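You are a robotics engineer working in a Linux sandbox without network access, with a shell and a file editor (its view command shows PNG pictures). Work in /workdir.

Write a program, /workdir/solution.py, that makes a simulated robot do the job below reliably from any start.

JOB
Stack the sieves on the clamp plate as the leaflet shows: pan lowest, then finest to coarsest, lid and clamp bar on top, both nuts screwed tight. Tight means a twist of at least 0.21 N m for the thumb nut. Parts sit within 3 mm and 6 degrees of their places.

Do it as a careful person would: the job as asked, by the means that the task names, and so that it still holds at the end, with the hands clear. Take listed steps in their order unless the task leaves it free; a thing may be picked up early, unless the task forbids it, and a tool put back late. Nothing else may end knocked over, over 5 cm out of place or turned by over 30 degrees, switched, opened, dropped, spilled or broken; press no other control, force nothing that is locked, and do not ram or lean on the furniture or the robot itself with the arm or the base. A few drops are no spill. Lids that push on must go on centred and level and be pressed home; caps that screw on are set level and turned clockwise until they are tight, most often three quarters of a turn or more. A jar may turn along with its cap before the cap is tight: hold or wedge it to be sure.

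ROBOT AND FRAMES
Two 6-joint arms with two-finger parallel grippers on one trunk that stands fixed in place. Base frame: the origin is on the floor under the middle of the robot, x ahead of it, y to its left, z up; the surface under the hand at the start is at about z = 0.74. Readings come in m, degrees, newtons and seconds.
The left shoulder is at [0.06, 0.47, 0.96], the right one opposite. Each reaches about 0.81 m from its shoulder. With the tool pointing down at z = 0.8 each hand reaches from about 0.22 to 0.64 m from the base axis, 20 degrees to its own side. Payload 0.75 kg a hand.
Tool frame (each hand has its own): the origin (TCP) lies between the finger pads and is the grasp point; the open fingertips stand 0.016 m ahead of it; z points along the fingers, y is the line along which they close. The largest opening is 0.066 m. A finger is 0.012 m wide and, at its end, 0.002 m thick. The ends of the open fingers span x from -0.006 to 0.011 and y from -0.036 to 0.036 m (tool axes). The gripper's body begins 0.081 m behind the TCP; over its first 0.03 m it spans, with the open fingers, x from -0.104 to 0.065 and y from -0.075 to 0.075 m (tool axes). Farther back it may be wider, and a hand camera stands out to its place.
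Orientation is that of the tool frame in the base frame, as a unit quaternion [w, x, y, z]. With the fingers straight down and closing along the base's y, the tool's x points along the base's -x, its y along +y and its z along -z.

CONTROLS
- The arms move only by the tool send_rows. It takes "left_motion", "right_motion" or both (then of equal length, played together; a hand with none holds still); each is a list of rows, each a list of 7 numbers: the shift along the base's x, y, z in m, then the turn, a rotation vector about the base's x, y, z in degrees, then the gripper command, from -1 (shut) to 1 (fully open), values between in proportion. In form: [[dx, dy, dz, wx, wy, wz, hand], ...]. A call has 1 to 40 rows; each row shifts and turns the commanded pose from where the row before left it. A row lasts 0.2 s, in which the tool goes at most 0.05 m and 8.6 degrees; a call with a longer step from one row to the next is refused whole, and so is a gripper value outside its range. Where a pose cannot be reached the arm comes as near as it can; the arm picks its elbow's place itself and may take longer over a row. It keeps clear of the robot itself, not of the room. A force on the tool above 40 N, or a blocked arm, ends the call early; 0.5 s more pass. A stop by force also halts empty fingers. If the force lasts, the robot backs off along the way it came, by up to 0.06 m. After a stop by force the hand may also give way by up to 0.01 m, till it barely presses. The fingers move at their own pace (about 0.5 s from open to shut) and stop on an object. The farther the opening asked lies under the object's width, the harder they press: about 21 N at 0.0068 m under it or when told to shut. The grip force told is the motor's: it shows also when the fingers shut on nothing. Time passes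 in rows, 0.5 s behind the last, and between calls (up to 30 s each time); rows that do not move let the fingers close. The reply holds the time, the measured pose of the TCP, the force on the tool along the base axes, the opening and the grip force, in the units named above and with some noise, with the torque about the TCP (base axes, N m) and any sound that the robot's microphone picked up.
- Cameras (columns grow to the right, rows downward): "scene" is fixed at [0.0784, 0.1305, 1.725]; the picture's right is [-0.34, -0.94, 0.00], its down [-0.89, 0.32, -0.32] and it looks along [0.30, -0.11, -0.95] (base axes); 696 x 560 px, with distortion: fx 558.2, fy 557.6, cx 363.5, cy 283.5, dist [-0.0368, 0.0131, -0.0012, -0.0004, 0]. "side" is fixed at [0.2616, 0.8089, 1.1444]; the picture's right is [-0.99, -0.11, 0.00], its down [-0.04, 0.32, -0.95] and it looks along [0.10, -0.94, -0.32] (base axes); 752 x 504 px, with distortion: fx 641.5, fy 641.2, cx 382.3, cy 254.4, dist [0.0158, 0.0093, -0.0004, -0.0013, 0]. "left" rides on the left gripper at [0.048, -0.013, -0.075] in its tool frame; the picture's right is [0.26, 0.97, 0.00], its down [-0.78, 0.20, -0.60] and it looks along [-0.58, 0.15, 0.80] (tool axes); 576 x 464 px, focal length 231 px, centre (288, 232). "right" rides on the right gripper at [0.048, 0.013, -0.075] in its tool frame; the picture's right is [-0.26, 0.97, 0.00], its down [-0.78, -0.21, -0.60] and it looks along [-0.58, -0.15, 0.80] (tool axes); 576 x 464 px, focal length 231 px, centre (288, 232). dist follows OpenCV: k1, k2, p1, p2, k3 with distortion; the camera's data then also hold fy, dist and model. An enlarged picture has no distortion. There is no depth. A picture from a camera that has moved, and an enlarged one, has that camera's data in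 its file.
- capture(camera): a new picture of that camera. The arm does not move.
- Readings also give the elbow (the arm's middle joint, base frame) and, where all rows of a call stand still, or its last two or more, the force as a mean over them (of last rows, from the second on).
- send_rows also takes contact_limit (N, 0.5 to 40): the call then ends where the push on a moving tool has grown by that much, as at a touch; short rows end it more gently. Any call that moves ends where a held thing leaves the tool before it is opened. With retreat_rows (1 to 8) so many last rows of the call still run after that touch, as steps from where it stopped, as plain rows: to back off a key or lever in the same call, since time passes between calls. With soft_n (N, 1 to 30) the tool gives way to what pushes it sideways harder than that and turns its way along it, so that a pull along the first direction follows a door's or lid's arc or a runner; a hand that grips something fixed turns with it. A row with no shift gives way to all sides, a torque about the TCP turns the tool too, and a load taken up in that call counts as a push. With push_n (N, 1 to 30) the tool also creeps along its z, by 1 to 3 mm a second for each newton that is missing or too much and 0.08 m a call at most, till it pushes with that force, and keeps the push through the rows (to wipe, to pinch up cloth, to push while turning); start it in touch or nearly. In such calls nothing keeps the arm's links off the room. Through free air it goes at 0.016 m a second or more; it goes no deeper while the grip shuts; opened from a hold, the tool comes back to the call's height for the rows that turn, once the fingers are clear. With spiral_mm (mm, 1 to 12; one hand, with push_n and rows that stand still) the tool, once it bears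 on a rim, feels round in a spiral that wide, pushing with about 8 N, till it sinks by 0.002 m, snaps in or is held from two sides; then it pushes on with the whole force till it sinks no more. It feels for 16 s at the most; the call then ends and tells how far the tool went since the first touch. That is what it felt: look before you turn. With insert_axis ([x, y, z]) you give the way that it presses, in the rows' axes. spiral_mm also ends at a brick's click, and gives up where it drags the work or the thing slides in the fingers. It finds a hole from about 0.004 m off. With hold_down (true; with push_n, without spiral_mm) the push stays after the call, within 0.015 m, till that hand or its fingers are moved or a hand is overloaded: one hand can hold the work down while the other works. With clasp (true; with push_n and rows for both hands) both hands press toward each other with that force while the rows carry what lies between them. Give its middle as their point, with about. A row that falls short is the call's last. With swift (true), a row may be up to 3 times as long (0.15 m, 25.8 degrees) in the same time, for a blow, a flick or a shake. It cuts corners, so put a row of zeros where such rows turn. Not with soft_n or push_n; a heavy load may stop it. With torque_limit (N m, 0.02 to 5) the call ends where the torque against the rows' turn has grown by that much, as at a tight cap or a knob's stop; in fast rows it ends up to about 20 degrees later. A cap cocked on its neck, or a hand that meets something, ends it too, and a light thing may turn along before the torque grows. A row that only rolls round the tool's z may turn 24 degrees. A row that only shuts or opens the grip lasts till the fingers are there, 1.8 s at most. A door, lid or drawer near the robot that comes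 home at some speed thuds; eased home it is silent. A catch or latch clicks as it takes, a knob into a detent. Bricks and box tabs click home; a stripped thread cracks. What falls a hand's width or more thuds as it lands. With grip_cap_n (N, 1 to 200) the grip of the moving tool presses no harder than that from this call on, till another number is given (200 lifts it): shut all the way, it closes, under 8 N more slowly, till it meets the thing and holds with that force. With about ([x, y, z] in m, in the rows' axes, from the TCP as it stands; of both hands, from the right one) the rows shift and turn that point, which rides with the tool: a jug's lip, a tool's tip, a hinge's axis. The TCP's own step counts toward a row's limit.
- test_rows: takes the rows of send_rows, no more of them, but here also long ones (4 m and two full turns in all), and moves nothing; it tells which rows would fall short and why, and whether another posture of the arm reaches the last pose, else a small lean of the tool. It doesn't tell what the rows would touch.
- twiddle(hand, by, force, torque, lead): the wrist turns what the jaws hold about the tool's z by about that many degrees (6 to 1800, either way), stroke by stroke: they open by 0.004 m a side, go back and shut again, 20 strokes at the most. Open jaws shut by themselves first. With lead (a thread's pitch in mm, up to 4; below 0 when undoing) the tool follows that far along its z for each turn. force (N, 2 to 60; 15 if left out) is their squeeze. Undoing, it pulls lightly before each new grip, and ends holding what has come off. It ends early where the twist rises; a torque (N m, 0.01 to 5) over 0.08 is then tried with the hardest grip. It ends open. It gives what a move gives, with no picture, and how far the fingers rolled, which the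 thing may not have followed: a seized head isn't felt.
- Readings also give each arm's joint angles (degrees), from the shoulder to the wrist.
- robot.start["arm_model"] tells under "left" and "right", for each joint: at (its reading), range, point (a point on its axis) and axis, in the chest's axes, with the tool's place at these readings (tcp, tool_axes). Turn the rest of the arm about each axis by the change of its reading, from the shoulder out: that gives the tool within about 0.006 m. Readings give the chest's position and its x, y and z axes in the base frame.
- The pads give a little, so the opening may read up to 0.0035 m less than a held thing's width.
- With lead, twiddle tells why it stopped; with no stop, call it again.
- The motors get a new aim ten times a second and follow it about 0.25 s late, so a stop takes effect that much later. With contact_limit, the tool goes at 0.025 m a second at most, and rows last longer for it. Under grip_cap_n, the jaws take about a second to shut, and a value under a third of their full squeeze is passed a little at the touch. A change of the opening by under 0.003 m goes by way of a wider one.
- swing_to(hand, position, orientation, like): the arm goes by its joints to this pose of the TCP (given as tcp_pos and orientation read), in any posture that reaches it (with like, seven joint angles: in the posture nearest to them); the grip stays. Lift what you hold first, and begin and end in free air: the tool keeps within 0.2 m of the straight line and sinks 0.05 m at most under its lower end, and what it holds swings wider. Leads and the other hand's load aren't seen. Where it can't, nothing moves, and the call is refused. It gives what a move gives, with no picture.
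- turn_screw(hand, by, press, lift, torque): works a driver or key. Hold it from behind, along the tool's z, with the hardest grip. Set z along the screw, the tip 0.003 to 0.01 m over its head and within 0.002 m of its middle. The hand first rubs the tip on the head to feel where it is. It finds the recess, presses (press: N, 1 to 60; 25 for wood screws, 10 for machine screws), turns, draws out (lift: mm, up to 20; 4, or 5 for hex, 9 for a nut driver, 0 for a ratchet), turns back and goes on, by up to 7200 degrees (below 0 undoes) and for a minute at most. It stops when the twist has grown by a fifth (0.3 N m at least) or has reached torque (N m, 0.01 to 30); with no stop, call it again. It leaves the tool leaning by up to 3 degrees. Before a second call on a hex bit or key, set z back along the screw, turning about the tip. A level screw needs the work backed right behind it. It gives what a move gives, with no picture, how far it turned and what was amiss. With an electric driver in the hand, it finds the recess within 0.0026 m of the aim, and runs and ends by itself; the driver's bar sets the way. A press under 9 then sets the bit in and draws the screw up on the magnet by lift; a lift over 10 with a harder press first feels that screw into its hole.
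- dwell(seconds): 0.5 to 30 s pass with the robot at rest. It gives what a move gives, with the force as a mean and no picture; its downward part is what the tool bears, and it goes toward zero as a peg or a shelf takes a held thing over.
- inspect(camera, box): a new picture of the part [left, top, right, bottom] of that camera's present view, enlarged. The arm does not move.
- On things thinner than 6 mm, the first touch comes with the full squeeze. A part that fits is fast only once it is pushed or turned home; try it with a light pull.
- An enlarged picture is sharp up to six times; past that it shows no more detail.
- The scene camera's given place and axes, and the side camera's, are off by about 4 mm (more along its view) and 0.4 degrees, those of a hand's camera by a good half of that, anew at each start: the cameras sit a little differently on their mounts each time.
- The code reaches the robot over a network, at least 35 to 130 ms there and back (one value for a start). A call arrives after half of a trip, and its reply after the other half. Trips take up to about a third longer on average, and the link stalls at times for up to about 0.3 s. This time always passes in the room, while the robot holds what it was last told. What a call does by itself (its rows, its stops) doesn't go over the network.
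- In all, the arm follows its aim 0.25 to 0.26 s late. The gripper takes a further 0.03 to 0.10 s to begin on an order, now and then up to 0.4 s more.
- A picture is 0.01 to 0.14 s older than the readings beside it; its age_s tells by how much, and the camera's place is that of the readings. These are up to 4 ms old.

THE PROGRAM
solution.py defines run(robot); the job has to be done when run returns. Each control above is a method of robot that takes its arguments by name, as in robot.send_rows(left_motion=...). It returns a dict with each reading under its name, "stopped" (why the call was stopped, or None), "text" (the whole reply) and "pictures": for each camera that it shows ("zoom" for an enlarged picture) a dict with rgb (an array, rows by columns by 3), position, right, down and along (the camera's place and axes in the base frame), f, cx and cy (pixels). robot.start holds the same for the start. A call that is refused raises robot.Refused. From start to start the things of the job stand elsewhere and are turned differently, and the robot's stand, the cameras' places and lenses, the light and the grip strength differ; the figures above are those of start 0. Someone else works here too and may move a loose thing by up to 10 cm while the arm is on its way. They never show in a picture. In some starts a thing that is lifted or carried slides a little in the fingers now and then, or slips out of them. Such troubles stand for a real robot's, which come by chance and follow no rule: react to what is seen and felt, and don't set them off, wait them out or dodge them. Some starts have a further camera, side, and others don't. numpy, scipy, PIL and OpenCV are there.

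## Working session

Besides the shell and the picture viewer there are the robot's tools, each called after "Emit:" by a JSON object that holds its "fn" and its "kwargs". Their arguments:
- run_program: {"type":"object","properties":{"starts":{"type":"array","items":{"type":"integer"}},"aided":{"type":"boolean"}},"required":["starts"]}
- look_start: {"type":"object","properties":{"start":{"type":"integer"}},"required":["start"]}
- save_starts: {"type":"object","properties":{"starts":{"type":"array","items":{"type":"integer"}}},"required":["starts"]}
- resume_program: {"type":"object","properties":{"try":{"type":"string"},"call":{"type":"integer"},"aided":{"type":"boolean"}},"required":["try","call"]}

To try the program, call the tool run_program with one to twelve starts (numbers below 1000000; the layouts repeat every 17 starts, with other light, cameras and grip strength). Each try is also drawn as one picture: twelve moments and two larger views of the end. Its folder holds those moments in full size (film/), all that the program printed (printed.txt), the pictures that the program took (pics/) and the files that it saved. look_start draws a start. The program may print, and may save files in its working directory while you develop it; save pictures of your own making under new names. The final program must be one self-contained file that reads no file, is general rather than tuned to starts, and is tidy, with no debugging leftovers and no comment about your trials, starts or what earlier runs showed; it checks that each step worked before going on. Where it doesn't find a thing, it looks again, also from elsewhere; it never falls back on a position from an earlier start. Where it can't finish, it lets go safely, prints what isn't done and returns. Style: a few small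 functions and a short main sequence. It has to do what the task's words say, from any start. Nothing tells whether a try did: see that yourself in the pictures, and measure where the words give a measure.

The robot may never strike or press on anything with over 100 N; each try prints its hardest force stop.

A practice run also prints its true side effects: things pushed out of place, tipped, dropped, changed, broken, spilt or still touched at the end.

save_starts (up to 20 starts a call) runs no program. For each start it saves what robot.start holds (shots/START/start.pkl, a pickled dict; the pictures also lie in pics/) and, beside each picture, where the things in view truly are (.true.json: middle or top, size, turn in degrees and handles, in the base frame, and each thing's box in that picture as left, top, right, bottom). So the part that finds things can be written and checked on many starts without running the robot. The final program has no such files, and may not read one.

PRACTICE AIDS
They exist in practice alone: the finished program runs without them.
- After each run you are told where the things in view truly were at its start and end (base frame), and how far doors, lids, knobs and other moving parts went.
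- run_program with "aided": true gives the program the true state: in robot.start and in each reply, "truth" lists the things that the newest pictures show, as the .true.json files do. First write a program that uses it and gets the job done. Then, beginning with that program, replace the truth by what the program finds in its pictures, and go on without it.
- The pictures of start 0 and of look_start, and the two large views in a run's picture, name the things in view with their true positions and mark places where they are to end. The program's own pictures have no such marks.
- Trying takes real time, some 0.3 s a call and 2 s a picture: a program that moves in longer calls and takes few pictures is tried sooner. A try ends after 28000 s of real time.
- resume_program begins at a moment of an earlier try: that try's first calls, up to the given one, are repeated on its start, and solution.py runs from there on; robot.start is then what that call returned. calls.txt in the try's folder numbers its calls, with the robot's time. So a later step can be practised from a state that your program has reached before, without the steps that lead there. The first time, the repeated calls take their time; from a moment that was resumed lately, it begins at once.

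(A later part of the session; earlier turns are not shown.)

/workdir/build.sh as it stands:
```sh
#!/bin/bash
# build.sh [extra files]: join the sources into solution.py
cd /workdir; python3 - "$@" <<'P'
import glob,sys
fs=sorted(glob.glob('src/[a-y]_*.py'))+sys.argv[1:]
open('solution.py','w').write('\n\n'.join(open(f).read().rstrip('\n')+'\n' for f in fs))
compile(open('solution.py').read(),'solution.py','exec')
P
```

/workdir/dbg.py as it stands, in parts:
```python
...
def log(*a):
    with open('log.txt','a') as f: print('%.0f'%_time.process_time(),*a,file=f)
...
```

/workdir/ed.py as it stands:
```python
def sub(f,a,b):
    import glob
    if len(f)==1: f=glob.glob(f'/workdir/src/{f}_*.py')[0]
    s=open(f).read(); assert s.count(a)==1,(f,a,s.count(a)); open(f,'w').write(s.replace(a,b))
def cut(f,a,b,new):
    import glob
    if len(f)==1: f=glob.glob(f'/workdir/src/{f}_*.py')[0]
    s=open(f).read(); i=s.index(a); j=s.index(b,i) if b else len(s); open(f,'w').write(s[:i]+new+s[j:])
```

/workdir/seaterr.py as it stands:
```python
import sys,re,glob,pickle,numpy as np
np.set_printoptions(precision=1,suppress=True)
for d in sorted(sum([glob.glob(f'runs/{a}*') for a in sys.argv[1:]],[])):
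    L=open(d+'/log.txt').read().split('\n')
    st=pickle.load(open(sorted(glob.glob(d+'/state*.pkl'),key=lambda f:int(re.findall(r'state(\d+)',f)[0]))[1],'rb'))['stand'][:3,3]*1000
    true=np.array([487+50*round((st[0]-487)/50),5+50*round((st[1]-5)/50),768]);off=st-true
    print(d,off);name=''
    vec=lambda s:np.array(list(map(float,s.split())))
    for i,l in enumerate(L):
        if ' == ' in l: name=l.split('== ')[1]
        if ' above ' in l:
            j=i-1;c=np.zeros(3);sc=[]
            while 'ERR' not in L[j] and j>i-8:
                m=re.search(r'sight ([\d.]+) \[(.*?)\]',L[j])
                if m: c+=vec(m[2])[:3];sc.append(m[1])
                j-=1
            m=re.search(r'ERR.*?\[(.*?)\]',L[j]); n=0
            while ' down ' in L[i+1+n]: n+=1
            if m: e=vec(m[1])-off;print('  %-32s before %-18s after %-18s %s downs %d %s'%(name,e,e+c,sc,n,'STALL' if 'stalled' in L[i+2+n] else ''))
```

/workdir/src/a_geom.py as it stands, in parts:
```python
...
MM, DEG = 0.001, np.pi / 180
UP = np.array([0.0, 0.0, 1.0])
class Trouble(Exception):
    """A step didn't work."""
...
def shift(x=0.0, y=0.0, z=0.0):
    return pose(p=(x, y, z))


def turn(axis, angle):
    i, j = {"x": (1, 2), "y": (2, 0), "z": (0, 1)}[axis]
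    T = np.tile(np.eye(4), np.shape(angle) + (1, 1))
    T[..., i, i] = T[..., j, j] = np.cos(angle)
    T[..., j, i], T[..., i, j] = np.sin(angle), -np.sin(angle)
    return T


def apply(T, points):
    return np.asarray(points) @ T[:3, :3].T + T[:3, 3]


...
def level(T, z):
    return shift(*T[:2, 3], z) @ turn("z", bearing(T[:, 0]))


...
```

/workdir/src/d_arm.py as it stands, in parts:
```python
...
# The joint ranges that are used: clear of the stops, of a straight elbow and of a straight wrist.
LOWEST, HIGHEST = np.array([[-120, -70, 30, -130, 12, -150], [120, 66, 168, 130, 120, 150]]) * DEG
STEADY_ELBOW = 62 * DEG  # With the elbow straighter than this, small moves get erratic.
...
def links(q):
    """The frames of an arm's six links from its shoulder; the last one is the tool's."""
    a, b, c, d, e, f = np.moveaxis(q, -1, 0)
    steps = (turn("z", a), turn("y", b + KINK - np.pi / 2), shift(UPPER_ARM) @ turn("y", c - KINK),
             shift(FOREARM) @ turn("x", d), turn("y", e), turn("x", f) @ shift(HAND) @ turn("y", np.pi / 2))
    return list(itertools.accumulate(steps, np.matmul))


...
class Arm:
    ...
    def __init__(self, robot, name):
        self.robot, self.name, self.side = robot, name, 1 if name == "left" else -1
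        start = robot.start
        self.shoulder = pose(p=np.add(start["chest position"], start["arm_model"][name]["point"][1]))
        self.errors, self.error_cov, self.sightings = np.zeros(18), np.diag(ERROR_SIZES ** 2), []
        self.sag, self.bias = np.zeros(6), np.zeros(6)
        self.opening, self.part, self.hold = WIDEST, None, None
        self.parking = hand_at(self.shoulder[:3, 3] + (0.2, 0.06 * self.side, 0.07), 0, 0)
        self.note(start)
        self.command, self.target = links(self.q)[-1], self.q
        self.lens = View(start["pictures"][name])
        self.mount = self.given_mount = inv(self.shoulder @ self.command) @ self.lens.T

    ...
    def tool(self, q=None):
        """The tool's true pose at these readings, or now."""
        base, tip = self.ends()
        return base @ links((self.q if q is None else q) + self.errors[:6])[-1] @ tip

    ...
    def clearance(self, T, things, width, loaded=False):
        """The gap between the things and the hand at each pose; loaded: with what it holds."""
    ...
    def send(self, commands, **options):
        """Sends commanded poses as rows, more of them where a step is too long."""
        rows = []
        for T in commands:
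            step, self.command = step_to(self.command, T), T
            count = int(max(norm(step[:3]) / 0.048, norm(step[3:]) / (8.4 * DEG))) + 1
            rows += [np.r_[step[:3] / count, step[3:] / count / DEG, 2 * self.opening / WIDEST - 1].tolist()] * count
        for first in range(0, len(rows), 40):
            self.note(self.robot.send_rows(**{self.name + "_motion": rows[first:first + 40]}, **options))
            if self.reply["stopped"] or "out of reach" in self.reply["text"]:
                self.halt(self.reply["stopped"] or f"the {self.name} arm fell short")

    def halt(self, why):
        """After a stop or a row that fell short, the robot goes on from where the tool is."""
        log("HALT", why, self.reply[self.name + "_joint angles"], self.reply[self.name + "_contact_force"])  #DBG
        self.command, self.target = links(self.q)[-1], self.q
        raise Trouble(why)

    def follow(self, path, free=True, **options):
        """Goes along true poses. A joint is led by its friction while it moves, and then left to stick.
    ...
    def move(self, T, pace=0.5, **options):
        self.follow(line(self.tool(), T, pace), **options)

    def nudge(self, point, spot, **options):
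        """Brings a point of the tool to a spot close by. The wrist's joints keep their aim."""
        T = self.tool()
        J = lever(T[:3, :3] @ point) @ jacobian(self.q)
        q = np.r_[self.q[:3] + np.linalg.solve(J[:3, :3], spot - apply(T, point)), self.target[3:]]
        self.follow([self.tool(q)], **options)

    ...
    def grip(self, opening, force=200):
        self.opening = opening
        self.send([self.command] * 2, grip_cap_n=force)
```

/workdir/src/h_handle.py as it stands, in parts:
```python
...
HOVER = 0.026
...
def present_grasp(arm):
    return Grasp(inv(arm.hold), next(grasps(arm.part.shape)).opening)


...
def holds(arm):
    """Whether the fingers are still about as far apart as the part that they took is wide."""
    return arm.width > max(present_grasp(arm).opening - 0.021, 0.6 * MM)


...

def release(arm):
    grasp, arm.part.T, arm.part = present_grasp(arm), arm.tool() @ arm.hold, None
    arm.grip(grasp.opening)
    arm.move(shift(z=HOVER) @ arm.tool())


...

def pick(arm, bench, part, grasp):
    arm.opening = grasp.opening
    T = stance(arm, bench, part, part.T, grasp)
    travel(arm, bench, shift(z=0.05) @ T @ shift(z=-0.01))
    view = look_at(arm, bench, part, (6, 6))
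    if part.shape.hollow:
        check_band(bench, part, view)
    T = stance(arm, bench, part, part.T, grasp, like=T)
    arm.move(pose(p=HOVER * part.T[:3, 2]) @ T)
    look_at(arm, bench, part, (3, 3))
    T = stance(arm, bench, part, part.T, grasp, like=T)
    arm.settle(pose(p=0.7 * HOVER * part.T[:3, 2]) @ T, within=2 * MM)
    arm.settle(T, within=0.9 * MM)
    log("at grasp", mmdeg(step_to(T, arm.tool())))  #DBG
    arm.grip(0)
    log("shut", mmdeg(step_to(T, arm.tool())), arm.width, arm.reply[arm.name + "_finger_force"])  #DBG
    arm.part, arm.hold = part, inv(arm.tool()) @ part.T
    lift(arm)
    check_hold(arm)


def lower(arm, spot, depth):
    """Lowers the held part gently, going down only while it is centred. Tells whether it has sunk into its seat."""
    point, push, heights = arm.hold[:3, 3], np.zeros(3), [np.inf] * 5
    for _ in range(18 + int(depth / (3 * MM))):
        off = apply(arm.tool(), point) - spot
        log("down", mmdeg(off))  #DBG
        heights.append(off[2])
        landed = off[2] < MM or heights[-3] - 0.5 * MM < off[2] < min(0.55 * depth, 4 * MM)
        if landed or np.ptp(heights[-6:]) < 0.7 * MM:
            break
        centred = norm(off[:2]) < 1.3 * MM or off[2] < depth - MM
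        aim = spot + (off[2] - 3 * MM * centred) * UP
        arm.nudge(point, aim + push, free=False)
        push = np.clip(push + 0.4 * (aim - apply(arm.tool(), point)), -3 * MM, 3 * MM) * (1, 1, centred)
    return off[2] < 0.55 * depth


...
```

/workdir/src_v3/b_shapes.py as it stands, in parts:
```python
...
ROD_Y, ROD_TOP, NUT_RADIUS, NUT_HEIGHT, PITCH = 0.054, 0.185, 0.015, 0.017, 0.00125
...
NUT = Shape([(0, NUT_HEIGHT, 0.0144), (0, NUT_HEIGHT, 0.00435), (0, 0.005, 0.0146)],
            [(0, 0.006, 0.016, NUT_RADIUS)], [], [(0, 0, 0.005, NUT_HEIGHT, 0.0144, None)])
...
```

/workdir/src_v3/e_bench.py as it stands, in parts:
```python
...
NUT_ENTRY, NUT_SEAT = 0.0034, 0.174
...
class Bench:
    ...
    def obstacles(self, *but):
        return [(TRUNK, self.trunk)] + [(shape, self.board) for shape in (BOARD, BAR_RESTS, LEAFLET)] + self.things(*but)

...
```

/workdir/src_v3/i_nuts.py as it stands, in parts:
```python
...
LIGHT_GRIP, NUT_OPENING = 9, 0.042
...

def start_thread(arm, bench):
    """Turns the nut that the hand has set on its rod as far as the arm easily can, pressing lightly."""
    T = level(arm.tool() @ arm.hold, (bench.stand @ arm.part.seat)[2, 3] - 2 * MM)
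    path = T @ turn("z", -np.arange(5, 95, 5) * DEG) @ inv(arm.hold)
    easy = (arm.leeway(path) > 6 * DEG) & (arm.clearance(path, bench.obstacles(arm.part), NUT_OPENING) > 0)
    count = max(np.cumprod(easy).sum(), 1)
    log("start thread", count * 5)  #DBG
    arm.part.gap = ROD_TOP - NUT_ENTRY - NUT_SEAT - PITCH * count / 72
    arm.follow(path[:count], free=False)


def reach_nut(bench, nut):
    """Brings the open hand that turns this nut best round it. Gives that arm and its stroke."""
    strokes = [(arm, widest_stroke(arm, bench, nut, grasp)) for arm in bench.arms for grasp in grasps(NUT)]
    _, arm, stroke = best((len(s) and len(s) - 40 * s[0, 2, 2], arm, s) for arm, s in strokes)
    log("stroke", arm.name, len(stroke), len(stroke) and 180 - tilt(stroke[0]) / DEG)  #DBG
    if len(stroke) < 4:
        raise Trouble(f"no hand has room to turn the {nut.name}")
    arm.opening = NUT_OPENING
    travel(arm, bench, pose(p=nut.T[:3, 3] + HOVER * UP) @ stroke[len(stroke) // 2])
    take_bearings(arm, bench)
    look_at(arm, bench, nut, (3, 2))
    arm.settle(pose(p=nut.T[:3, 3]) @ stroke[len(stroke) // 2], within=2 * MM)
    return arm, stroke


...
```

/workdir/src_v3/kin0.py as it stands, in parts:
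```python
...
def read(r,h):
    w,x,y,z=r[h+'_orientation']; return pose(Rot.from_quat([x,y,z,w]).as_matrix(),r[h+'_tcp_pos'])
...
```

```bash
cd /workdir; for d in runs/040_*; do python3 - $d <<'P'
import sys,re
L=open(sys.argv[1]+'/log.txt').read().split('\n');name='';seq=[]
for l in L:
    l=l.split(' ',1)[-1]
    if l.startswith('=='): name=l
    if l.startswith('above'): seq=[]
    if l.startswith('down'): seq.append(l[5:])
    if l.startswith('stalled'):
        t=eval(l[8:l.index('] [')+1]) if '] [' in l else None
        top=sorted(t,key=lambda x:-x[1][2])[:2]; pl=[x for x in t if 'plate' in x[0]]
        print(sys.argv[1][-8:],name,''.join(seq[-9:]),top,pl)
P
done; python3 seaterr.py 040 | tail -40
```

```text
start102 == lid 2.02 left 35 [1.8 -0.5 10.4][-0.8 -2.8 9.3][0.0 1.5 7.6][-2.5 1.0 7.2][-0.7 -0.2 9.5][-0.5 -2.0 7.4][-0.4 0.3 6.5][-1.0 1.0 5.8][-0.1 -0.6 7.2] [('sieve lid', [0.488, -0.047, 0.943], 1), ('coarsest sieve', [0.487, -0.047, 0.915], 0)] [('sieve clamp plate', [0.487, -0.045, 0.851], 0)]
start104 == medium sieve 2.05 left 25 [-0.3 0.4 16.7][-0.8 -0.4 19.2][2.6 -0.7 18.6][0.8 -1.7 17.9][-0.1 0.3 18.9][-1.2 2.5 14.9][-1.6 -0.2 18.9][1.6 -1.0 20.8][0.4 -0.1 20.9] [('medium sieve', [0.485, 0.008, 0.882], 0), ('sieve clamp plate', [0.487, 0.005, 0.851], 0)] [('sieve clamp plate', [0.487, 0.005, 0.851], 0)]
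start105 == right nut 1.79 right 30 [1.3 -1.3 10.8][1.6 -0.4 12.7][-1.0 0.9 15.9][1.1 0.9 19.7][1.1 0.4 21.3][0.5 -0.3 19.6][-0.7 -0.6 18.1][0.1 -0.6 17.0][-0.2 0.8 17.1] [('thumb nut', [0.536, -0.05, 0.972], 0), ('thumb nut', [0.537, 0.059, 0.951], 0)] [('sieve clamp plate', [0.537, 0.005, 0.851], 0)]
start107 == coarsest sieve 2.08 left 35 [-0.9 0.3 12.6][1.0 1.2 10.3][-0.4 0.5 9.9][0.3 -0.3 11.6][1.0 -1.3 11.3][0.3 -1.0 7.6][-1.0 1.2 4.2][-0.3 0.0 4.3][0.3 -0.6 3.4] [('coarsest sieve', [0.486, -0.043, 0.917], 1), ('coarse sieve', [0.486, -0.043, 0.889], 0)] [('sieve clamp plate', [0.487, -0.045, 0.851], 0)]
start110 == lid 2.0 left 35 [2.1 -1.2 28.4][-0.9 0.7 30.5][-0.3 0.3 33.7][-0.2 0.2 32.2][-0.6 -0.2 30.0][0.3 -0.9 27.5][-0.6 0.2 23.7][-0.2 -0.6 22.7][0.7 0.9 21.2] [('sieve lid', [0.537, 0.006, 0.959], 1), ('coarsest sieve', [0.537, 0.006, 0.915], 0)] [('sieve clamp plate', [0.537, 0.005, 0.851], 0)]
start111 == right nut 1.88 right 45 [-0.8 -0.0 9.6][-0.5 -0.9 4.4][0.8 -0.1 2.8][1.1 -0.0 2.6][1.0 -0.0 2.5][0.9 0.1 2.5][1.0 -0.0 2.4][1.0 0.2 2.3] [('thumb nut', [0.487, -0.1, 0.96], 0), ('thumb nut', [0.487, 0.009, 0.951], 0)] [('sieve clamp plate', [0.488, -0.045, 0.851], 0)]
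start111 == right nut 1.88 right 45 [0.1 0.4 9.6][-0.2 -0.2 6.0][0.4 0.1 3.3][0.4 0.3 3.4][0.1 0.2 3.3][0.2 0.1 3.3][0.1 0.0 3.3][0.1 -0.0 3.3] [('thumb nut', [0.486, -0.101, 0.961], 0), ('thumb nut', [0.487, 0.009, 0.951], 0)] [('sieve clamp plate', [0.488, -0.045, 0.851], 0)]
start112 == left nut 2.01 right 30 [-1.1 -0.2 12.3][-0.8 -1.9 11.7][-0.6 -1.2 17.2][2.5 2.8 22.5][0.4 0.9 23.7][0.2 -0.1 22.9][-1.6 -1.5 21.8][0.3 0.5 25.1][-0.1 0.6 24.1] [('thumb nut', [0.486, 0.008, 0.981], 1), ('sieve lid', [0.486, -0.046, 0.939], 0)] [('sieve clamp plate', [0.487, -0.045, 0.851], 0)]
_start38 == medium sieve 1.44 left 25 [-0.4 1.6 23.5][-0.8 2.2 23.7][-0.2 -0.4 25.9][2.2 -0.9 29.7][-0.8 -2.6 26.1][-2.1 -0.4 22.2][-2.1 -0.2 22.6][0.2 0.1 26.5][1.5 -0.9 31.5] [('medium sieve', [0.538, 0.004, 0.894], 2), ('sieve clamp plate', [0.537, 0.005, 0.851], 0)] [('sieve clamp plate', [0.537, 0.005, 0.851], 0)]
_start38 == lid 2.06 left 35 [0.7 -3.2 17.2][2.2 -3.6 15.1][-2.3 1.1 11.0][-0.7 -0.4 12.4][0.0 1.4 12.9][1.2 -0.1 15.5][-0.0 2.2 10.4][-0.4 -0.0 13.3][-0.8 -0.7 8.9] [('sieve lid', [0.535, 0.005, 0.948], 0), ('coarsest sieve', [0.535, 0.007, 0.915], 0)] [('sieve clamp plate', [0.537, 0.005, 0.851], 0)]
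  clamp bar 2.02 right 35          before [ 0.3 -0.   0.2]   after [ 0.3 -0.   0.2]   [] downs 13 
  left nut 2.05 right 30           before [ 0.4 -0.1  0.1]   after [ 0.4 -0.1  0.1]   [] downs 5 
  right nut 1.88 right 45          before [-0.3  0.4  0.3]   after [-0.3  0.4  0.3]   [] downs 8 STALL
  right nut 1.88 right 45          before [-0.2  0.8  0.2]   after [-0.2  0.8  0.2]   [] downs 8 STALL
  right nut 1.88 right 45          before [ 0.2  0.2 -0.8]   after [ 0.2  0.2 -0.8]   [] downs 11 
runs/040_start112 [-4.4 -1.4  0. ]
  pan 1.99 right 45                before [-0.1 -0.4 -0.4]   after [-0.1 -0.4 -0.4]   [] downs 6 
  finest sieve 1.97 right 45       before [0.5 0.1 0.9]      after [0.5 0.1 0.9]      [] downs 8 
  fine sieve 2.05 right 30         before [ 1.   0.3 -0.8]   after [ 1.   0.3 -0.8]   [] downs 5 
  medium sieve 1.99 left 40        before [ 0.6 -0.6 -0.9]   after [ 0.6 -0.6 -0.9]   [] downs 7 
  coarse sieve 2.27 right 20       before [-0.2  0.5  0.4]   after [-0.2  0.5  0.4]   [] downs 8 
  coarsest sieve 2.06 left 35      before [ 0.3 -0.1  0.8]   after [ 0.3 -0.1  0.8]   [] downs 10 
  lid 2.02 left 35                 before [ 1.3 -1.  -1. ]   after [ 1.3 -1.  -1. ]   [] downs 8 
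  clamp bar 2.03 right 30          before [-0.4 -0.5 -0.3]   after [-0.4 -0.5 -0.3]   [] downs 14 
  left nut 2.01 right 30           before [ 0.4  0.1 -0.1]   after [ 0.4  0.1 -0.1]   [] downs 19 STALL
  left nut 2.01 right 30           before [ 1.1  0.1 -0.3]   after [ 1.1  0.1 -0.3]   [] downs 9 
  right nut 2.09 right 15          before [-1.3 -0.6 -0.9]   after [-1.3 -0.6 -0.9]   [] downs 9 
runs/040_start32 [-5.   2.8  0. ]
  pan 1.74 right 45                before [0.4 0.1 0.6]      after [0.4 0.1 0.6]      [] downs 15 
  finest sieve 1.7 right 40        before [ 0.2 -0.3  0.8]   after [ 0.2 -0.3  0.8]   [] downs 11 
  fine sieve 2.13 left 40          before [ 0.2 -0.1  0.2]   after [ 0.2 -0.1  0.2]   [] downs 7 
  medium sieve 2.09 left 25        before [-0.1  0.1  1.4]   after [-0.1  0.1  1.4]   [] downs 10 
  coarse sieve 2.04 right 25       before [ 0.1 -0.1  0.8]   after [ 0.1 -0.1  0.8]   [] downs 8 
  coarsest sieve 2.24 right 35     before [0.3 0.4 0.1]      after [0.3 0.4 0.1]      [] downs 9 
  lid 2.09 left 30                 before [ 1.4 -1.2  0.2]   after [ 1.4 -1.2  0.2]   [] downs 7 
  clamp bar 1.97 left 40           before [-0.6  0.5 -0.2]   after [-0.6  0.5 -0.2]   [] downs 12 
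  left nut 2.16 left 20            before [0.5 0.2 0.5]      after [0.5 0.2 0.5]      [] downs 3 
  right nut 2.08 right 20          before [-0.7  0.5 -0.1]   after [-0.7  0.5 -0.1]   [] downs 6 
runs/040_start38 [ -1.3 -12.    0. ]
  pan 1.97 left 45                 before [ 0.2 -0.1  0.7]   after [ 0.2 -0.1  0.7]   [] downs 7 
  finest sieve 2.01 right 40       before [0.5 0.2 1.7]      after [0.5 0.2 1.7]      [] downs 16 
  fine sieve 1.26 right 35         before [0.5 0.6 1.1]      after [0.5 0.6 1.1]      [] downs 13 
  medium sieve 1.44 left 25        before [0.2 0.3 1.1]      after [0.2 0.3 1.1]      [] downs 20 STALL
  medium sieve 1.44 left 25        before [ 1.  -0.5  1.5]   after [ 1.  -0.5  1.5]   [] downs 8 
  coarse sieve 2.15 right 35       before [0.1 0.4 0.3]      after [0.1 0.4 0.3]      [] downs 7 
  coarsest sieve 2.09 left 35      before [ 0.3 -0.5  0.3]   after [ 0.3 -0.5  0.3]   [] downs 6 
  lid 2.06 left 35                 before [ 0.3 -0.4  0.8]   after [ 0.3 -0.4  0.8]   [] downs 20 STALL
  lid 2.06 left 35                 before [-0.4  0.1  1. ]   after [-0.4  0.1  1. ]   [] downs 5 
  clamp bar 1.78 left 55           before [ 0.6 -0.   0.4]   after [ 0.6 -0.   0.4]   [] downs 11 
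  left nut 2.13 left 30            before [ 1.2  0.5 -0. ]   after [1.2 0.5 0. ]      [] downs 5 
```

```bash
cd /workdir; python3 - <<'P'
from ed import *
sub('d','''        self.command, self.target = links(self.q)[-1], self.q
        raise Trouble(why)''','''        self.command, self.target, self.bias = links(self.q)[-1], self.q, np.r_[3 * MM * UP, 0, 0, 0]
        raise Trouble(why)''')
sub('d','''            self.bias = np.zeros(6)
            self.halt(''','''            self.halt(''')
sub('d','[-120, -70, 30,','[-120, -70, 36,')
cut('h','def release(','def pick(','''def rise(arm, free):
    """Raises the hand a little, and tells whether it came."""
    T = shift(z=HOVER) @ arm.tool()
    with contextlib.suppress(Trouble):
        arm.move(T, free=free)
    return (T - arm.tool())[2, 3] < 0.6 * HOVER


def release(arm):
    grasp, arm.part.T, arm.part = present_grasp(arm), arm.tool() @ arm.hold, None
    arm.grip(grasp.opening)
    rise(arm, free=True)


def lift(arm):
    """Lifts the held part a little, and lets go of it if it is stuck. A nut that is stuck is on its thread."""
    part = arm.part
    if not rise(arm, free=False) and holds(arm):
        release(arm)
        part.placed = part.shape is NUT and part.gap > 0
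        raise Trouble(f"the {part.name} is stuck")


''')
sub('h','for _ in range(18 + int(depth / (3 * MM))):','for _ in range(20 + int(depth / (3 * MM))):')
sub('h','''        aim = spot + (off[2] - 3 * MM * centred) * UP
        arm.nudge(point, aim + push, free=False)
        push = np.clip(push + 0.4 * (aim - apply(arm.tool(), point)), -3 * MM, 3 * MM) * (1, 1, centred)
''','''        aim = spot + (min(off[2], depth + 4 * MM) - 3 * MM * centred) * UP
        push[2] *= centred or off[2] > depth + 2 * MM
        arm.nudge(point, aim + push, free=False)
        push = np.clip(push + 0.4 * (aim - apply(arm.tool(), point)), -3 * MM, 3 * MM)
''')
cut('i','def start_thread(','def reach_nut','''def start_thread(arm, bench):
    """Turns the nut that the hand has set on its rod as far as the arm easily can, pressing lightly."""
    T = level(arm.tool() @ arm.hold, (bench.stand @ arm.part.seat)[2, 3] - 2 * MM)
    path = T @ turn("z", -np.arange(5, 95, 5) * DEG) @ inv(arm.hold)
    leeway = np.minimum(arm.leeway(path), arm.leeway(shift(z=HOVER) @ path))
    easy = (leeway > 6 * DEG) & (arm.clearance(path, bench.obstacles(arm.part), NUT_OPENING) > 0)
    count = max(np.cumprod(easy).sum(), 1)
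    log("start thread", count * 5)  #DBG
    arm.part.gap = ROD_TOP - NUT_ENTRY - NUT_SEAT - PITCH * count / 72
    with contextlib.suppress(Trouble):
        arm.follow(path[:count], free=False)


''')
P
./build.sh dbg.py
```

```text
(no output)
```

Emit:
{"fn": "run_program", "kwargs": {"starts": [106,113,114,115,116,117,118,122,123,125,126,127], "aided": true}}

```text
start 106: the program ran to its end; ended at 1899 s after 945 calls; force stops 0; side effects: none; picture: runs/041_start106/film.png
truly, at the start (base frame, m): sieve pan middle [0.422, 0.145, 0.766], turned -90.0 degrees; finest sieve middle [0.537, -0.245, 0.766], turned -90.0 degrees; fine sieve middle [0.354, -0.271, 0.765], turned 36.0 degrees; medium sieve middle [0.335, 0.269, 0.762], turned -151.0 degrees; coarse sieve middle [0.621, -0.14, 0.766], turned -105.0 degrees; coarsest sieve middle [0.557, 0.184, 0.766], turned -175.0 degrees; sieve lid middle [0.596, 0.312, 0.764], turned 97.0 degrees; clamp bar middle [0.412, 0.005, 0.763], turned -90.0 degrees; thumb nut middle [0.494, -0.334, 0.748], turned 13.0 degrees; thumb nut middle [0.332, -0.112, 0.748], turned -178.0 degrees; sieve clamp plate middle [0.537, 0.005, 0.851], turned -90.0 degrees; sieve kit board middle [0.507, 0.005, 0.749], turned -90.0 degrees
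truly, at the end (base frame, m): sieve pan middle [0.538, 0.005, 0.785], turned 28.0 degrees; finest sieve middle [0.539, 0.005, 0.811], turned -5.0 degrees; fine sieve middle [0.539, 0.005, 0.837], turned 12.0 degrees; medium sieve middle [0.539, 0.005, 0.862], turned -107.0 degrees; coarse sieve middle [0.539, 0.005, 0.888], turned -87.0 degrees; coarsest sieve middle [0.54, 0.005, 0.914], turned 143.0 degrees; sieve lid middle [0.54, 0.005, 0.938], turned 42.0 degrees; clamp bar middle [0.539, 0.004, 0.938], turned -89.0 degrees; thumb nut middle [0.539, -0.049, 0.95], turned -164.0 degrees; thumb nut middle [0.538, 0.059, 0.95], turned -152.0 degrees
Setback: the pan isn't where it was

start 113: the program ran to its end; ended at 1542 s after 734 calls; force stops 0; side effects: none; picture: runs/041_start113/film.png
truly, at the start (base frame, m): sieve pan middle [0.319, 0.093, 0.766], turned -145.0 degrees; finest sieve middle [0.509, -0.323, 0.766], turned -118.0 degrees; fine sieve middle [0.321, -0.183, 0.766], turned 89.0 degrees; medium sieve middle [0.332, 0.204, 0.766], turned 1.0 degrees; coarse sieve middle [0.583, -0.215, 0.766], turned 2.0 degrees; coarsest sieve middle [0.554, 0.096, 0.766], turned 28.0 degrees; sieve lid middle [0.484, 0.301, 0.756], turned -172.0 degrees; clamp bar middle [0.362, -0.045, 0.763], turned -90.0 degrees; thumb nut middle [0.323, -0.367, 0.75], turned -155.0 degrees; thumb nut middle [0.412, -0.209, 0.758], turned -20.0 degrees; sieve clamp plate middle [0.487, -0.045, 0.851], turned -90.0 degrees; sieve kit board middle [0.457, -0.045, 0.749], turned -90.0 degrees; sieve leaflet middle [0.746, 0.023, 0.873], turned -90.0 degrees
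truly, at the end (base frame, m): sieve pan middle [0.487, -0.043, 0.785], turned 87.0 degrees; finest sieve middle [0.486, -0.043, 0.811], turned -14.0 degrees; fine sieve middle [0.486, -0.042, 0.837], turned 163.0 degrees; medium sieve middle [0.486, -0.042, 0.862], turned -104.0 degrees; coarse sieve middle [0.487, -0.042, 0.888], turned 28.0 degrees; coarsest sieve middle [0.487, -0.042, 0.914], turned 43.0 degrees; sieve lid middle [0.488, -0.042, 0.938], turned 45.0 degrees; clamp bar middle [0.487, -0.044, 0.938], turned -88.0 degrees; thumb nut middle [0.488, -0.097, 0.95], turned -128.0 degrees; thumb nut middle [0.485, 0.011, 0.95], turned 74.0 degrees

start 114: the program ran to its end; ended at 1745 s after 855 calls; force stops 0; side effects: none; picture: runs/041_start114/film.png
truly, at the start (base frame, m): sieve pan middle [0.343, -0.004, 0.763], turned 141.0 degrees; finest sieve middle [0.543, -0.423, 0.766], turned 101.0 degrees; fine sieve middle [0.343, -0.373, 0.763], turned -14.0 degrees; medium sieve middle [0.409, 0.134, 0.766], turned -100.0 degrees; coarse sieve middle [0.632, -0.289, 0.766], turned -174.0 degrees; coarsest sieve middle [0.584, 0.042, 0.766], turned 106.0 degrees; sieve lid middle [0.581, 0.146, 0.764], turned 171.0 degrees; clamp bar middle [0.412, -0.145, 0.763], turned -90.0 degrees; thumb nut middle [0.325, -0.208, 0.748], turned -76.0 degrees; thumb nut middle [0.457, -0.481, 0.748], turned 164.0 degrees; sieve clamp plate middle [0.537, -0.145, 0.851], turned -90.0 degrees; sieve kit board middle [0.507, -0.145, 0.749], turned -90.0 degrees
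truly, at the end (base frame, m): sieve pan middle [0.536, -0.142, 0.785], turned -29.0 degrees; finest sieve middle [0.537, -0.142, 0.811], turned -26.0 degrees; fine sieve middle [0.537, -0.142, 0.836], turned 41.0 degrees; medium sieve middle [0.538, -0.142, 0.862], turned -136.0 degrees; coarse sieve middle [0.538, -0.142, 0.888], turned -164.0 degrees; coarsest sieve middle [0.539, -0.143, 0.914], turned 58.0 degrees; sieve lid middle [0.539, -0.142, 0.938], turned 131.0 degrees; clamp bar middle [0.537, -0.143, 0.938], turned -90.0 degrees; thumb nut middle [0.536, -0.088, 0.95], turned -35.0 degrees; thumb nut middle [0.536, -0.196, 0.95], turned 40.0 degrees
Setback: the medium sieve isn't in the fingers as it should be

start 115: the program ran to its end; ended at 1209 s after 615 calls; force stops 0; side effects: none; picture: runs/041_start115/film.png
truly, at the start (base frame, m): sieve pan middle [0.369, 0.027, 0.766], turned -90.0 degrees; finest sieve middle [0.629, -0.246, 0.766], turned -91.0 degrees; fine sieve middle [0.476, -0.411, 0.765], turned 89.0 degrees; medium sieve middle [0.375, 0.149, 0.766], turned -124.0 degrees; coarse sieve middle [0.368, -0.425, 0.763], turned -158.0 degrees; coarsest sieve middle [0.548, 0.057, 0.766], turned -99.0 degrees; sieve lid middle [0.52, 0.236, 0.76], turned -103.0 degrees; clamp bar middle [0.412, -0.095, 0.763], turned -90.0 degrees; thumb nut middle [0.571, -0.416, 0.751], turned -172.0 degrees; thumb nut middle [0.344, -0.272, 0.748], turned -22.0 degrees; sieve kit board middle [0.507, -0.095, 0.749], turned -90.0 degrees; sieve clamp plate middle [0.537, -0.095, 0.851], turned -90.0 degrees
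truly, at the end (base frame, m): sieve pan middle [0.531, -0.088, 0.785], turned 139.0 degrees; finest sieve middle [0.531, -0.088, 0.811], turned -116.0 degrees; fine sieve middle [0.532, -0.088, 0.837], turned 161.0 degrees; medium sieve middle [0.532, -0.088, 0.863], turned -167.0 degrees; coarse sieve middle [0.532, -0.088, 0.889], turned -48.0 degrees; coarsest sieve middle [0.532, -0.088, 0.915], turned -71.0 degrees; sieve lid middle [0.532, -0.088, 0.939], turned -159.0 degrees; clamp bar middle [0.53, -0.089, 0.938], turned -85.0 degrees; thumb nut middle [0.536, -0.142, 0.958], turned -158.0 degrees; thumb nut middle [0.526, -0.034, 0.952], turned 149.0 degrees
Setback: the right nut doesn't sit properly
Setback: the right nut isn't where it was
Setback: the right nut isn't where it was
Setback: the right nut isn't where it was
Setback: the right nut isn't where it was
Setback: the right nut isn't where it was
Not done: putting on the right nut, snugging the right nut, tightening the left nut, tightening the right nut

start 116: the program ran to its end; ended at 1627 s after 842 calls; force stops 0; side effects: none; picture: runs/041_start116/film.png
truly, at the start (base frame, m): sieve pan middle [0.461, -0.152, 0.766], turned -61.0 degrees; finest sieve middle [0.621, -0.229, 0.766], turned -10.0 degrees; fine sieve middle [0.449, -0.361, 0.756], turned -130.0 degrees; medium sieve middle [0.453, 0.259, 0.766], turned -176.0 degrees; coarse sieve middle [0.336, -0.129, 0.762], turned 113.0 degrees; coarsest sieve middle [0.437, 0.151, 0.766], turned 169.0 degrees; sieve lid middle [0.555, 0.255, 0.764], turned -94.0 degrees; clamp bar middle [0.412, 0.005, 0.763], turned -90.0 degrees; thumb nut middle [0.598, -0.122, 0.758], turned 140.0 degrees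; thumb nut middle [0.537, -0.337, 0.748], turned -97.0 degrees; sieve clamp plate middle [0.537, 0.005, 0.851], turned -90.0 degrees; sieve kit board middle [0.507, 0.005, 0.749], turned -90.0 degrees
truly, at the end (base frame, m): sieve pan middle [0.537, 0.005, 0.785], turned 11.0 degrees; finest sieve middle [0.537, 0.005, 0.811], turned 17.0 degrees; fine sieve middle [0.537, 0.005, 0.836], turned -6.0 degrees; medium sieve middle [0.537, 0.005, 0.862], turned 70.0 degrees; coarse sieve middle [0.538, 0.005, 0.888], turned 151.0 degrees; coarsest sieve middle [0.538, 0.005, 0.914], turned -104.0 degrees; sieve lid middle [0.538, 0.004, 0.938], turned -89.0 degrees; clamp bar middle [0.538, 0.004, 0.937], turned -90.0 degrees; thumb nut middle [0.537, -0.049, 0.95], turned 17.0 degrees; thumb nut middle [0.538, 0.059, 0.95], turned -30.0 degrees

start 117: the program ran to its end; ended at 1626 s after 796 calls; force stops 0; side effects: none; picture: runs/041_start117/film.png
truly, at the start (base frame, m): sieve pan middle [0.291, 0.161, 0.762], turned 90.0 degrees; finest sieve middle [0.529, -0.311, 0.765], turned 32.0 degrees; fine sieve middle [0.372, -0.135, 0.766], turned -90.0 degrees; medium sieve middle [0.415, 0.277, 0.766], turned -150.0 degrees; coarse sieve middle [0.329, -0.341, 0.758], turned 98.0 degrees; coarsest sieve middle [0.436, 0.158, 0.766], turned -90.0 degrees; sieve lid middle [0.539, 0.267, 0.764], turned -35.0 degrees; clamp bar middle [0.362, 0.005, 0.763], turned -90.0 degrees; thumb nut middle [0.276, -0.005, 0.748], turned 3.0 degrees; thumb nut middle [0.427, -0.333, 0.748], turned 78.0 degrees; sieve clamp plate middle [0.487, 0.005, 0.851], turned -90.0 degrees; sieve kit board middle [0.457, 0.005, 0.749], turned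 -90.0 degrees
truly, at the end (base frame, m): sieve pan middle [0.487, 0.005, 0.785], turned 2.0 degrees; finest sieve middle [0.487, 0.005, 0.811], turned 151.0 degrees; fine sieve middle [0.487, 0.005, 0.836], turned -58.0 degrees; medium sieve middle [0.487, 0.005, 0.862], turned 167.0 degrees; coarse sieve middle [0.488, 0.005, 0.888], turned -116.0 degrees; coarsest sieve middle [0.488, 0.005, 0.914], turned -58.0 degrees; sieve lid middle [0.488, 0.005, 0.938], turned -36.0 degrees; clamp bar middle [0.489, 0.005, 0.938], turned -90.0 degrees; thumb nut middle [0.488, 0.059, 0.95], turned 29.0 degrees; thumb nut middle [0.488, -0.049, 0.95], turned -47.0 degrees
Setback: the coarsest sieve isn't where it was
Setback: stopped in row 7 (left hand): the held thing left the tool; the commanded pose is now the measured one

start 118: the program ran to its end; ended at 1911 s after 880 calls; force stops 0; side effects: none; picture: runs/041_start118/film.png
truly, at the start (base frame, m): sieve pan middle [0.395, 0.16, 0.766], turned -5.0 degrees; finest sieve middle [0.553, -0.274, 0.766], turned 28.0 degrees; fine sieve middle [0.332, -0.155, 0.766], turned -57.0 degrees; medium sieve middle [0.299, 0.288, 0.764], turned 49.0 degrees; coarse sieve middle [0.446, -0.145, 0.766], turned 167.0 degrees; coarsest sieve middle [0.487, 0.145, 0.766], turned -90.0 degrees; sieve lid middle [0.559, 0.321, 0.763], turned -24.0 degrees; clamp bar middle [0.362, 0.005, 0.763], turned -90.0 degrees; thumb nut middle [0.39, -0.335, 0.748], turned -171.0 degrees; thumb nut middle [0.298, 0.025, 0.75], turned 176.0 degrees; sieve clamp plate middle [0.487, 0.005, 0.851], turned -90.0 degrees; sieve kit board middle [0.457, 0.005, 0.749], turned -90.0 degrees
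truly, at the end (base frame, m): sieve pan middle [0.488, 0.006, 0.785], turned -94.0 degrees; finest sieve middle [0.488, 0.006, 0.811], turned 110.0 degrees; fine sieve middle [0.489, 0.006, 0.836], turned -16.0 degrees; medium sieve middle [0.489, 0.006, 0.862], turned -161.0 degrees; coarse sieve middle [0.489, 0.006, 0.888], turned -165.0 degrees; coarsest sieve middle [0.489, 0.007, 0.914], turned -86.0 degrees; sieve lid middle [0.489, 0.007, 0.938], turned -107.0 degrees; clamp bar middle [0.489, 0.006, 0.938], turned -92.0 degrees; thumb nut middle [0.486, -0.048, 0.95], turned 159.0 degrees; thumb nut middle [0.489, 0.06, 0.95], turned -116.0 degrees

start 122: the program ran to its end; ended at 1739 s after 867 calls; force stops 0; side effects: none; picture: runs/041_start122/film.png
truly, at the start (base frame, m): sieve pan middle [0.507, 0.222, 0.766], turned 80.0 degrees; finest sieve middle [0.514, -0.271, 0.766], turned -49.0 degrees; fine sieve middle [0.578, -0.146, 0.766], turned -76.0 degrees; medium sieve middle [0.395, 0.293, 0.766], turned -54.0 degrees; coarse sieve middle [0.369, -0.317, 0.764], turned -174.0 degrees; coarsest sieve middle [0.626, 0.146, 0.766], turned 25.0 degrees; sieve lid middle [0.623, 0.3, 0.764], turned 108.0 degrees; clamp bar middle [0.412, 0.005, 0.763], turned -90.0 degrees; thumb nut middle [0.35, -0.111, 0.75], turned 174.0 degrees; thumb nut middle [0.345, 0.002, 0.748], turned 96.0 degrees; sieve clamp plate middle [0.537, 0.005, 0.851], turned -90.0 degrees; sieve kit board middle [0.507, 0.005, 0.749], turned -90.0 degrees
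truly, at the end (base frame, m): sieve pan middle [0.537, 0.006, 0.785], turned -176.0 degrees; finest sieve middle [0.536, 0.006, 0.811], turned 47.0 degrees; fine sieve middle [0.536, 0.006, 0.837], turned -53.0 degrees; medium sieve middle [0.536, 0.006, 0.862], turned -174.0 degrees; coarse sieve middle [0.537, 0.006, 0.888], turned -27.0 degrees; coarsest sieve middle [0.536, 0.006, 0.914], turned 21.0 degrees; sieve lid middle [0.537, 0.006, 0.938], turned 107.0 degrees; clamp bar middle [0.538, 0.005, 0.938], turned -89.0 degrees; thumb nut middle [0.536, 0.06, 0.95], turned 46.0 degrees; thumb nut middle [0.537, -0.048, 0.95], turned 7.0 degrees
Setback: the finest sieve isn't in the fingers as it should be
Setback: the left nut isn't in the fingers as it should be

start 123: the program ran to its end; ended at 1781 s after 930 calls; force stops 0; side effects: none; picture: runs/041_start123/film.png
truly, at the start (base frame, m): sieve pan middle [0.422, 0.145, 0.766], turned -90.0 degrees; finest sieve middle [0.537, -0.245, 0.766], turned -90.0 degrees; fine sieve middle [0.354, -0.271, 0.765], turned 36.0 degrees; medium sieve middle [0.335, 0.269, 0.762], turned -151.0 degrees; coarse sieve middle [0.621, -0.14, 0.766], turned -105.0 degrees; coarsest sieve middle [0.557, 0.184, 0.766], turned -175.0 degrees; sieve lid middle [0.596, 0.312, 0.764], turned 97.0 degrees; clamp bar middle [0.412, 0.005, 0.763], turned -90.0 degrees; thumb nut middle [0.494, -0.334, 0.748], turned 13.0 degrees; thumb nut middle [0.332, -0.112, 0.748], turned -178.0 degrees; sieve clamp plate middle [0.537, 0.005, 0.851], turned -90.0 degrees; sieve kit board middle [0.507, 0.005, 0.749], turned -90.0 degrees
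truly, at the end (base frame, m): sieve pan middle [0.538, 0.004, 0.785], turned -163.0 degrees; finest sieve middle [0.538, 0.004, 0.811], turned -5.0 degrees; fine sieve middle [0.537, 0.003, 0.836], turned 15.0 degrees; medium sieve middle [0.537, 0.003, 0.862], turned -132.0 degrees; coarse sieve middle [0.538, 0.003, 0.888], turned -84.0 degrees; coarsest sieve middle [0.538, 0.003, 0.914], turned 143.0 degrees; sieve lid middle [0.538, 0.003, 0.938], turned 36.0 degrees; clamp bar middle [0.539, 0.005, 0.938], turned -90.0 degrees; thumb nut middle [0.538, -0.049, 0.95], turned 10.0 degrees; thumb nut middle [0.538, 0.059, 0.95], turned -90.0 degrees
Setback: the left nut isn't in the fingers as it should be

start 125: the program ran to its end; ended at 1654 s after 843 calls; force stops 0; side effects: none; picture: runs/041_start125/film.png
truly, at the start (base frame, m): sieve pan middle [0.377, 0.098, 0.766], turned 137.0 degrees; finest sieve middle [0.572, -0.386, 0.761], turned -127.0 degrees; fine sieve middle [0.393, -0.233, 0.766], turned 42.0 degrees; medium sieve middle [0.365, 0.28, 0.763], turned 163.0 degrees; coarse sieve middle [0.526, -0.231, 0.766], turned 92.0 degrees; coarsest sieve middle [0.552, 0.126, 0.766], turned -73.0 degrees; sieve lid middle [0.499, 0.239, 0.764], turned -178.0 degrees; clamp bar middle [0.412, -0.045, 0.763], turned -90.0 degrees; thumb nut middle [0.431, -0.324, 0.758], turned 31.0 degrees; thumb nut middle [0.365, -0.35, 0.758], turned 22.0 degrees; sieve kit board middle [0.507, -0.045, 0.749], turned -90.0 degrees; sieve clamp plate middle [0.537, -0.045, 0.851], turned -90.0 degrees
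truly, at the end (base frame, m): sieve pan middle [0.546, -0.039, 0.785], turned 111.0 degrees; finest sieve middle [0.546, -0.038, 0.811], turned -29.0 degrees; fine sieve middle [0.546, -0.038, 0.836], turned 135.0 degrees; medium sieve middle [0.545, -0.038, 0.862], turned 52.0 degrees; coarse sieve middle [0.545, -0.038, 0.888], turned 132.0 degrees; coarsest sieve middle [0.545, -0.038, 0.914], turned -53.0 degrees; sieve lid middle [0.545, -0.038, 0.938], turned -108.0 degrees; clamp bar middle [0.547, -0.04, 0.938], turned -96.0 degrees; thumb nut middle [0.552, 0.014, 0.95], turned -72.0 degrees; thumb nut middle [0.541, -0.093, 0.95], turned -119.0 degrees

start 126: the program ran to its end; ended at 1768 s after 893 calls; force stops 0; side effects: none; picture: runs/041_start126/film.png
truly, at the start (base frame, m): sieve pan middle [0.343, 0.21, 0.763], turned 134.0 degrees; finest sieve middle [0.504, -0.352, 0.756], turned -165.0 degrees; fine sieve middle [0.422, -0.135, 0.766], turned -90.0 degrees; medium sieve middle [0.437, 0.337, 0.762], turned 118.0 degrees; coarse sieve middle [0.614, -0.295, 0.766], turned 163.0 degrees; coarsest sieve middle [0.612, 0.217, 0.766], turned 176.0 degrees; sieve lid middle [0.557, 0.324, 0.762], turned -90.0 degrees; clamp bar middle [0.412, 0.005, 0.763], turned -90.0 degrees; thumb nut middle [0.412, -0.251, 0.758], turned 8.0 degrees; thumb nut middle [0.312, -0.142, 0.748], turned -64.0 degrees; sieve kit board middle [0.507, 0.005, 0.749], turned -90.0 degrees; sieve clamp plate middle [0.537, 0.005, 0.851], turned -90.0 degrees
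truly, at the end (base frame, m): sieve pan middle [0.537, 0.005, 0.785], turned 143.0 degrees; finest sieve middle [0.537, 0.005, 0.811], turned -43.0 degrees; fine sieve middle [0.536, 0.005, 0.837], turned -7.0 degrees; medium sieve middle [0.536, 0.005, 0.862], turned -30.0 degrees; coarse sieve middle [0.536, 0.005, 0.888], turned -142.0 degrees; coarsest sieve middle [0.537, 0.005, 0.914], turned 134.0 degrees; sieve lid middle [0.537, 0.005, 0.938], turned 141.0 degrees; clamp bar middle [0.539, 0.004, 0.938], turned -90.0 degrees; thumb nut middle [0.537, 0.059, 0.95], turned -91.0 degrees; thumb nut middle [0.538, -0.049, 0.95], turned -47.0 degrees

start 127: the program ran to its end; ended at 1661 s after 871 calls; force stops 0; side effects: none; picture: runs/041_start127/film.png
truly, at the start (base frame, m): sieve pan middle [0.375, 0.146, 0.766], turned 142.0 degrees; finest sieve middle [0.555, -0.335, 0.762], turned -147.0 degrees; fine sieve middle [0.346, -0.269, 0.763], turned -7.0 degrees; medium sieve middle [0.417, 0.269, 0.766], turned 83.0 degrees; coarse sieve middle [0.367, -0.157, 0.766], turned -26.0 degrees; coarsest sieve middle [0.558, 0.199, 0.766], turned -179.0 degrees; sieve lid middle [0.542, 0.31, 0.764], turned -124.0 degrees; clamp bar middle [0.412, 0.005, 0.763], turned -90.0 degrees; thumb nut middle [0.608, -0.245, 0.758], turned -111.0 degrees; thumb nut middle [0.539, -0.134, 0.758], turned 135.0 degrees; sieve clamp plate middle [0.537, 0.005, 0.851], turned -90.0 degrees; sieve kit board middle [0.507, 0.005, 0.749], turned -90.0 degrees
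truly, at the end (base frame, m): sieve pan middle [0.538, 0.005, 0.785], turned 87.0 degrees; finest sieve middle [0.537, 0.005, 0.811], turned -34.0 degrees; fine sieve middle [0.537, 0.005, 0.837], turned -3.0 degrees; medium sieve middle [0.536, 0.005, 0.862], turned -37.0 degrees; coarse sieve middle [0.536, 0.005, 0.888], turned 93.0 degrees; coarsest sieve middle [0.536, 0.005, 0.914], turned 141.0 degrees; sieve lid middle [0.536, 0.005, 0.938], turned -79.0 degrees; clamp bar middle [0.539, 0.004, 0.938], turned -90.0 degrees; thumb nut middle [0.538, 0.059, 0.95], turned -169.0 degrees; thumb nut middle [0.538, -0.049, 0.95], turned -21.0 degrees
```

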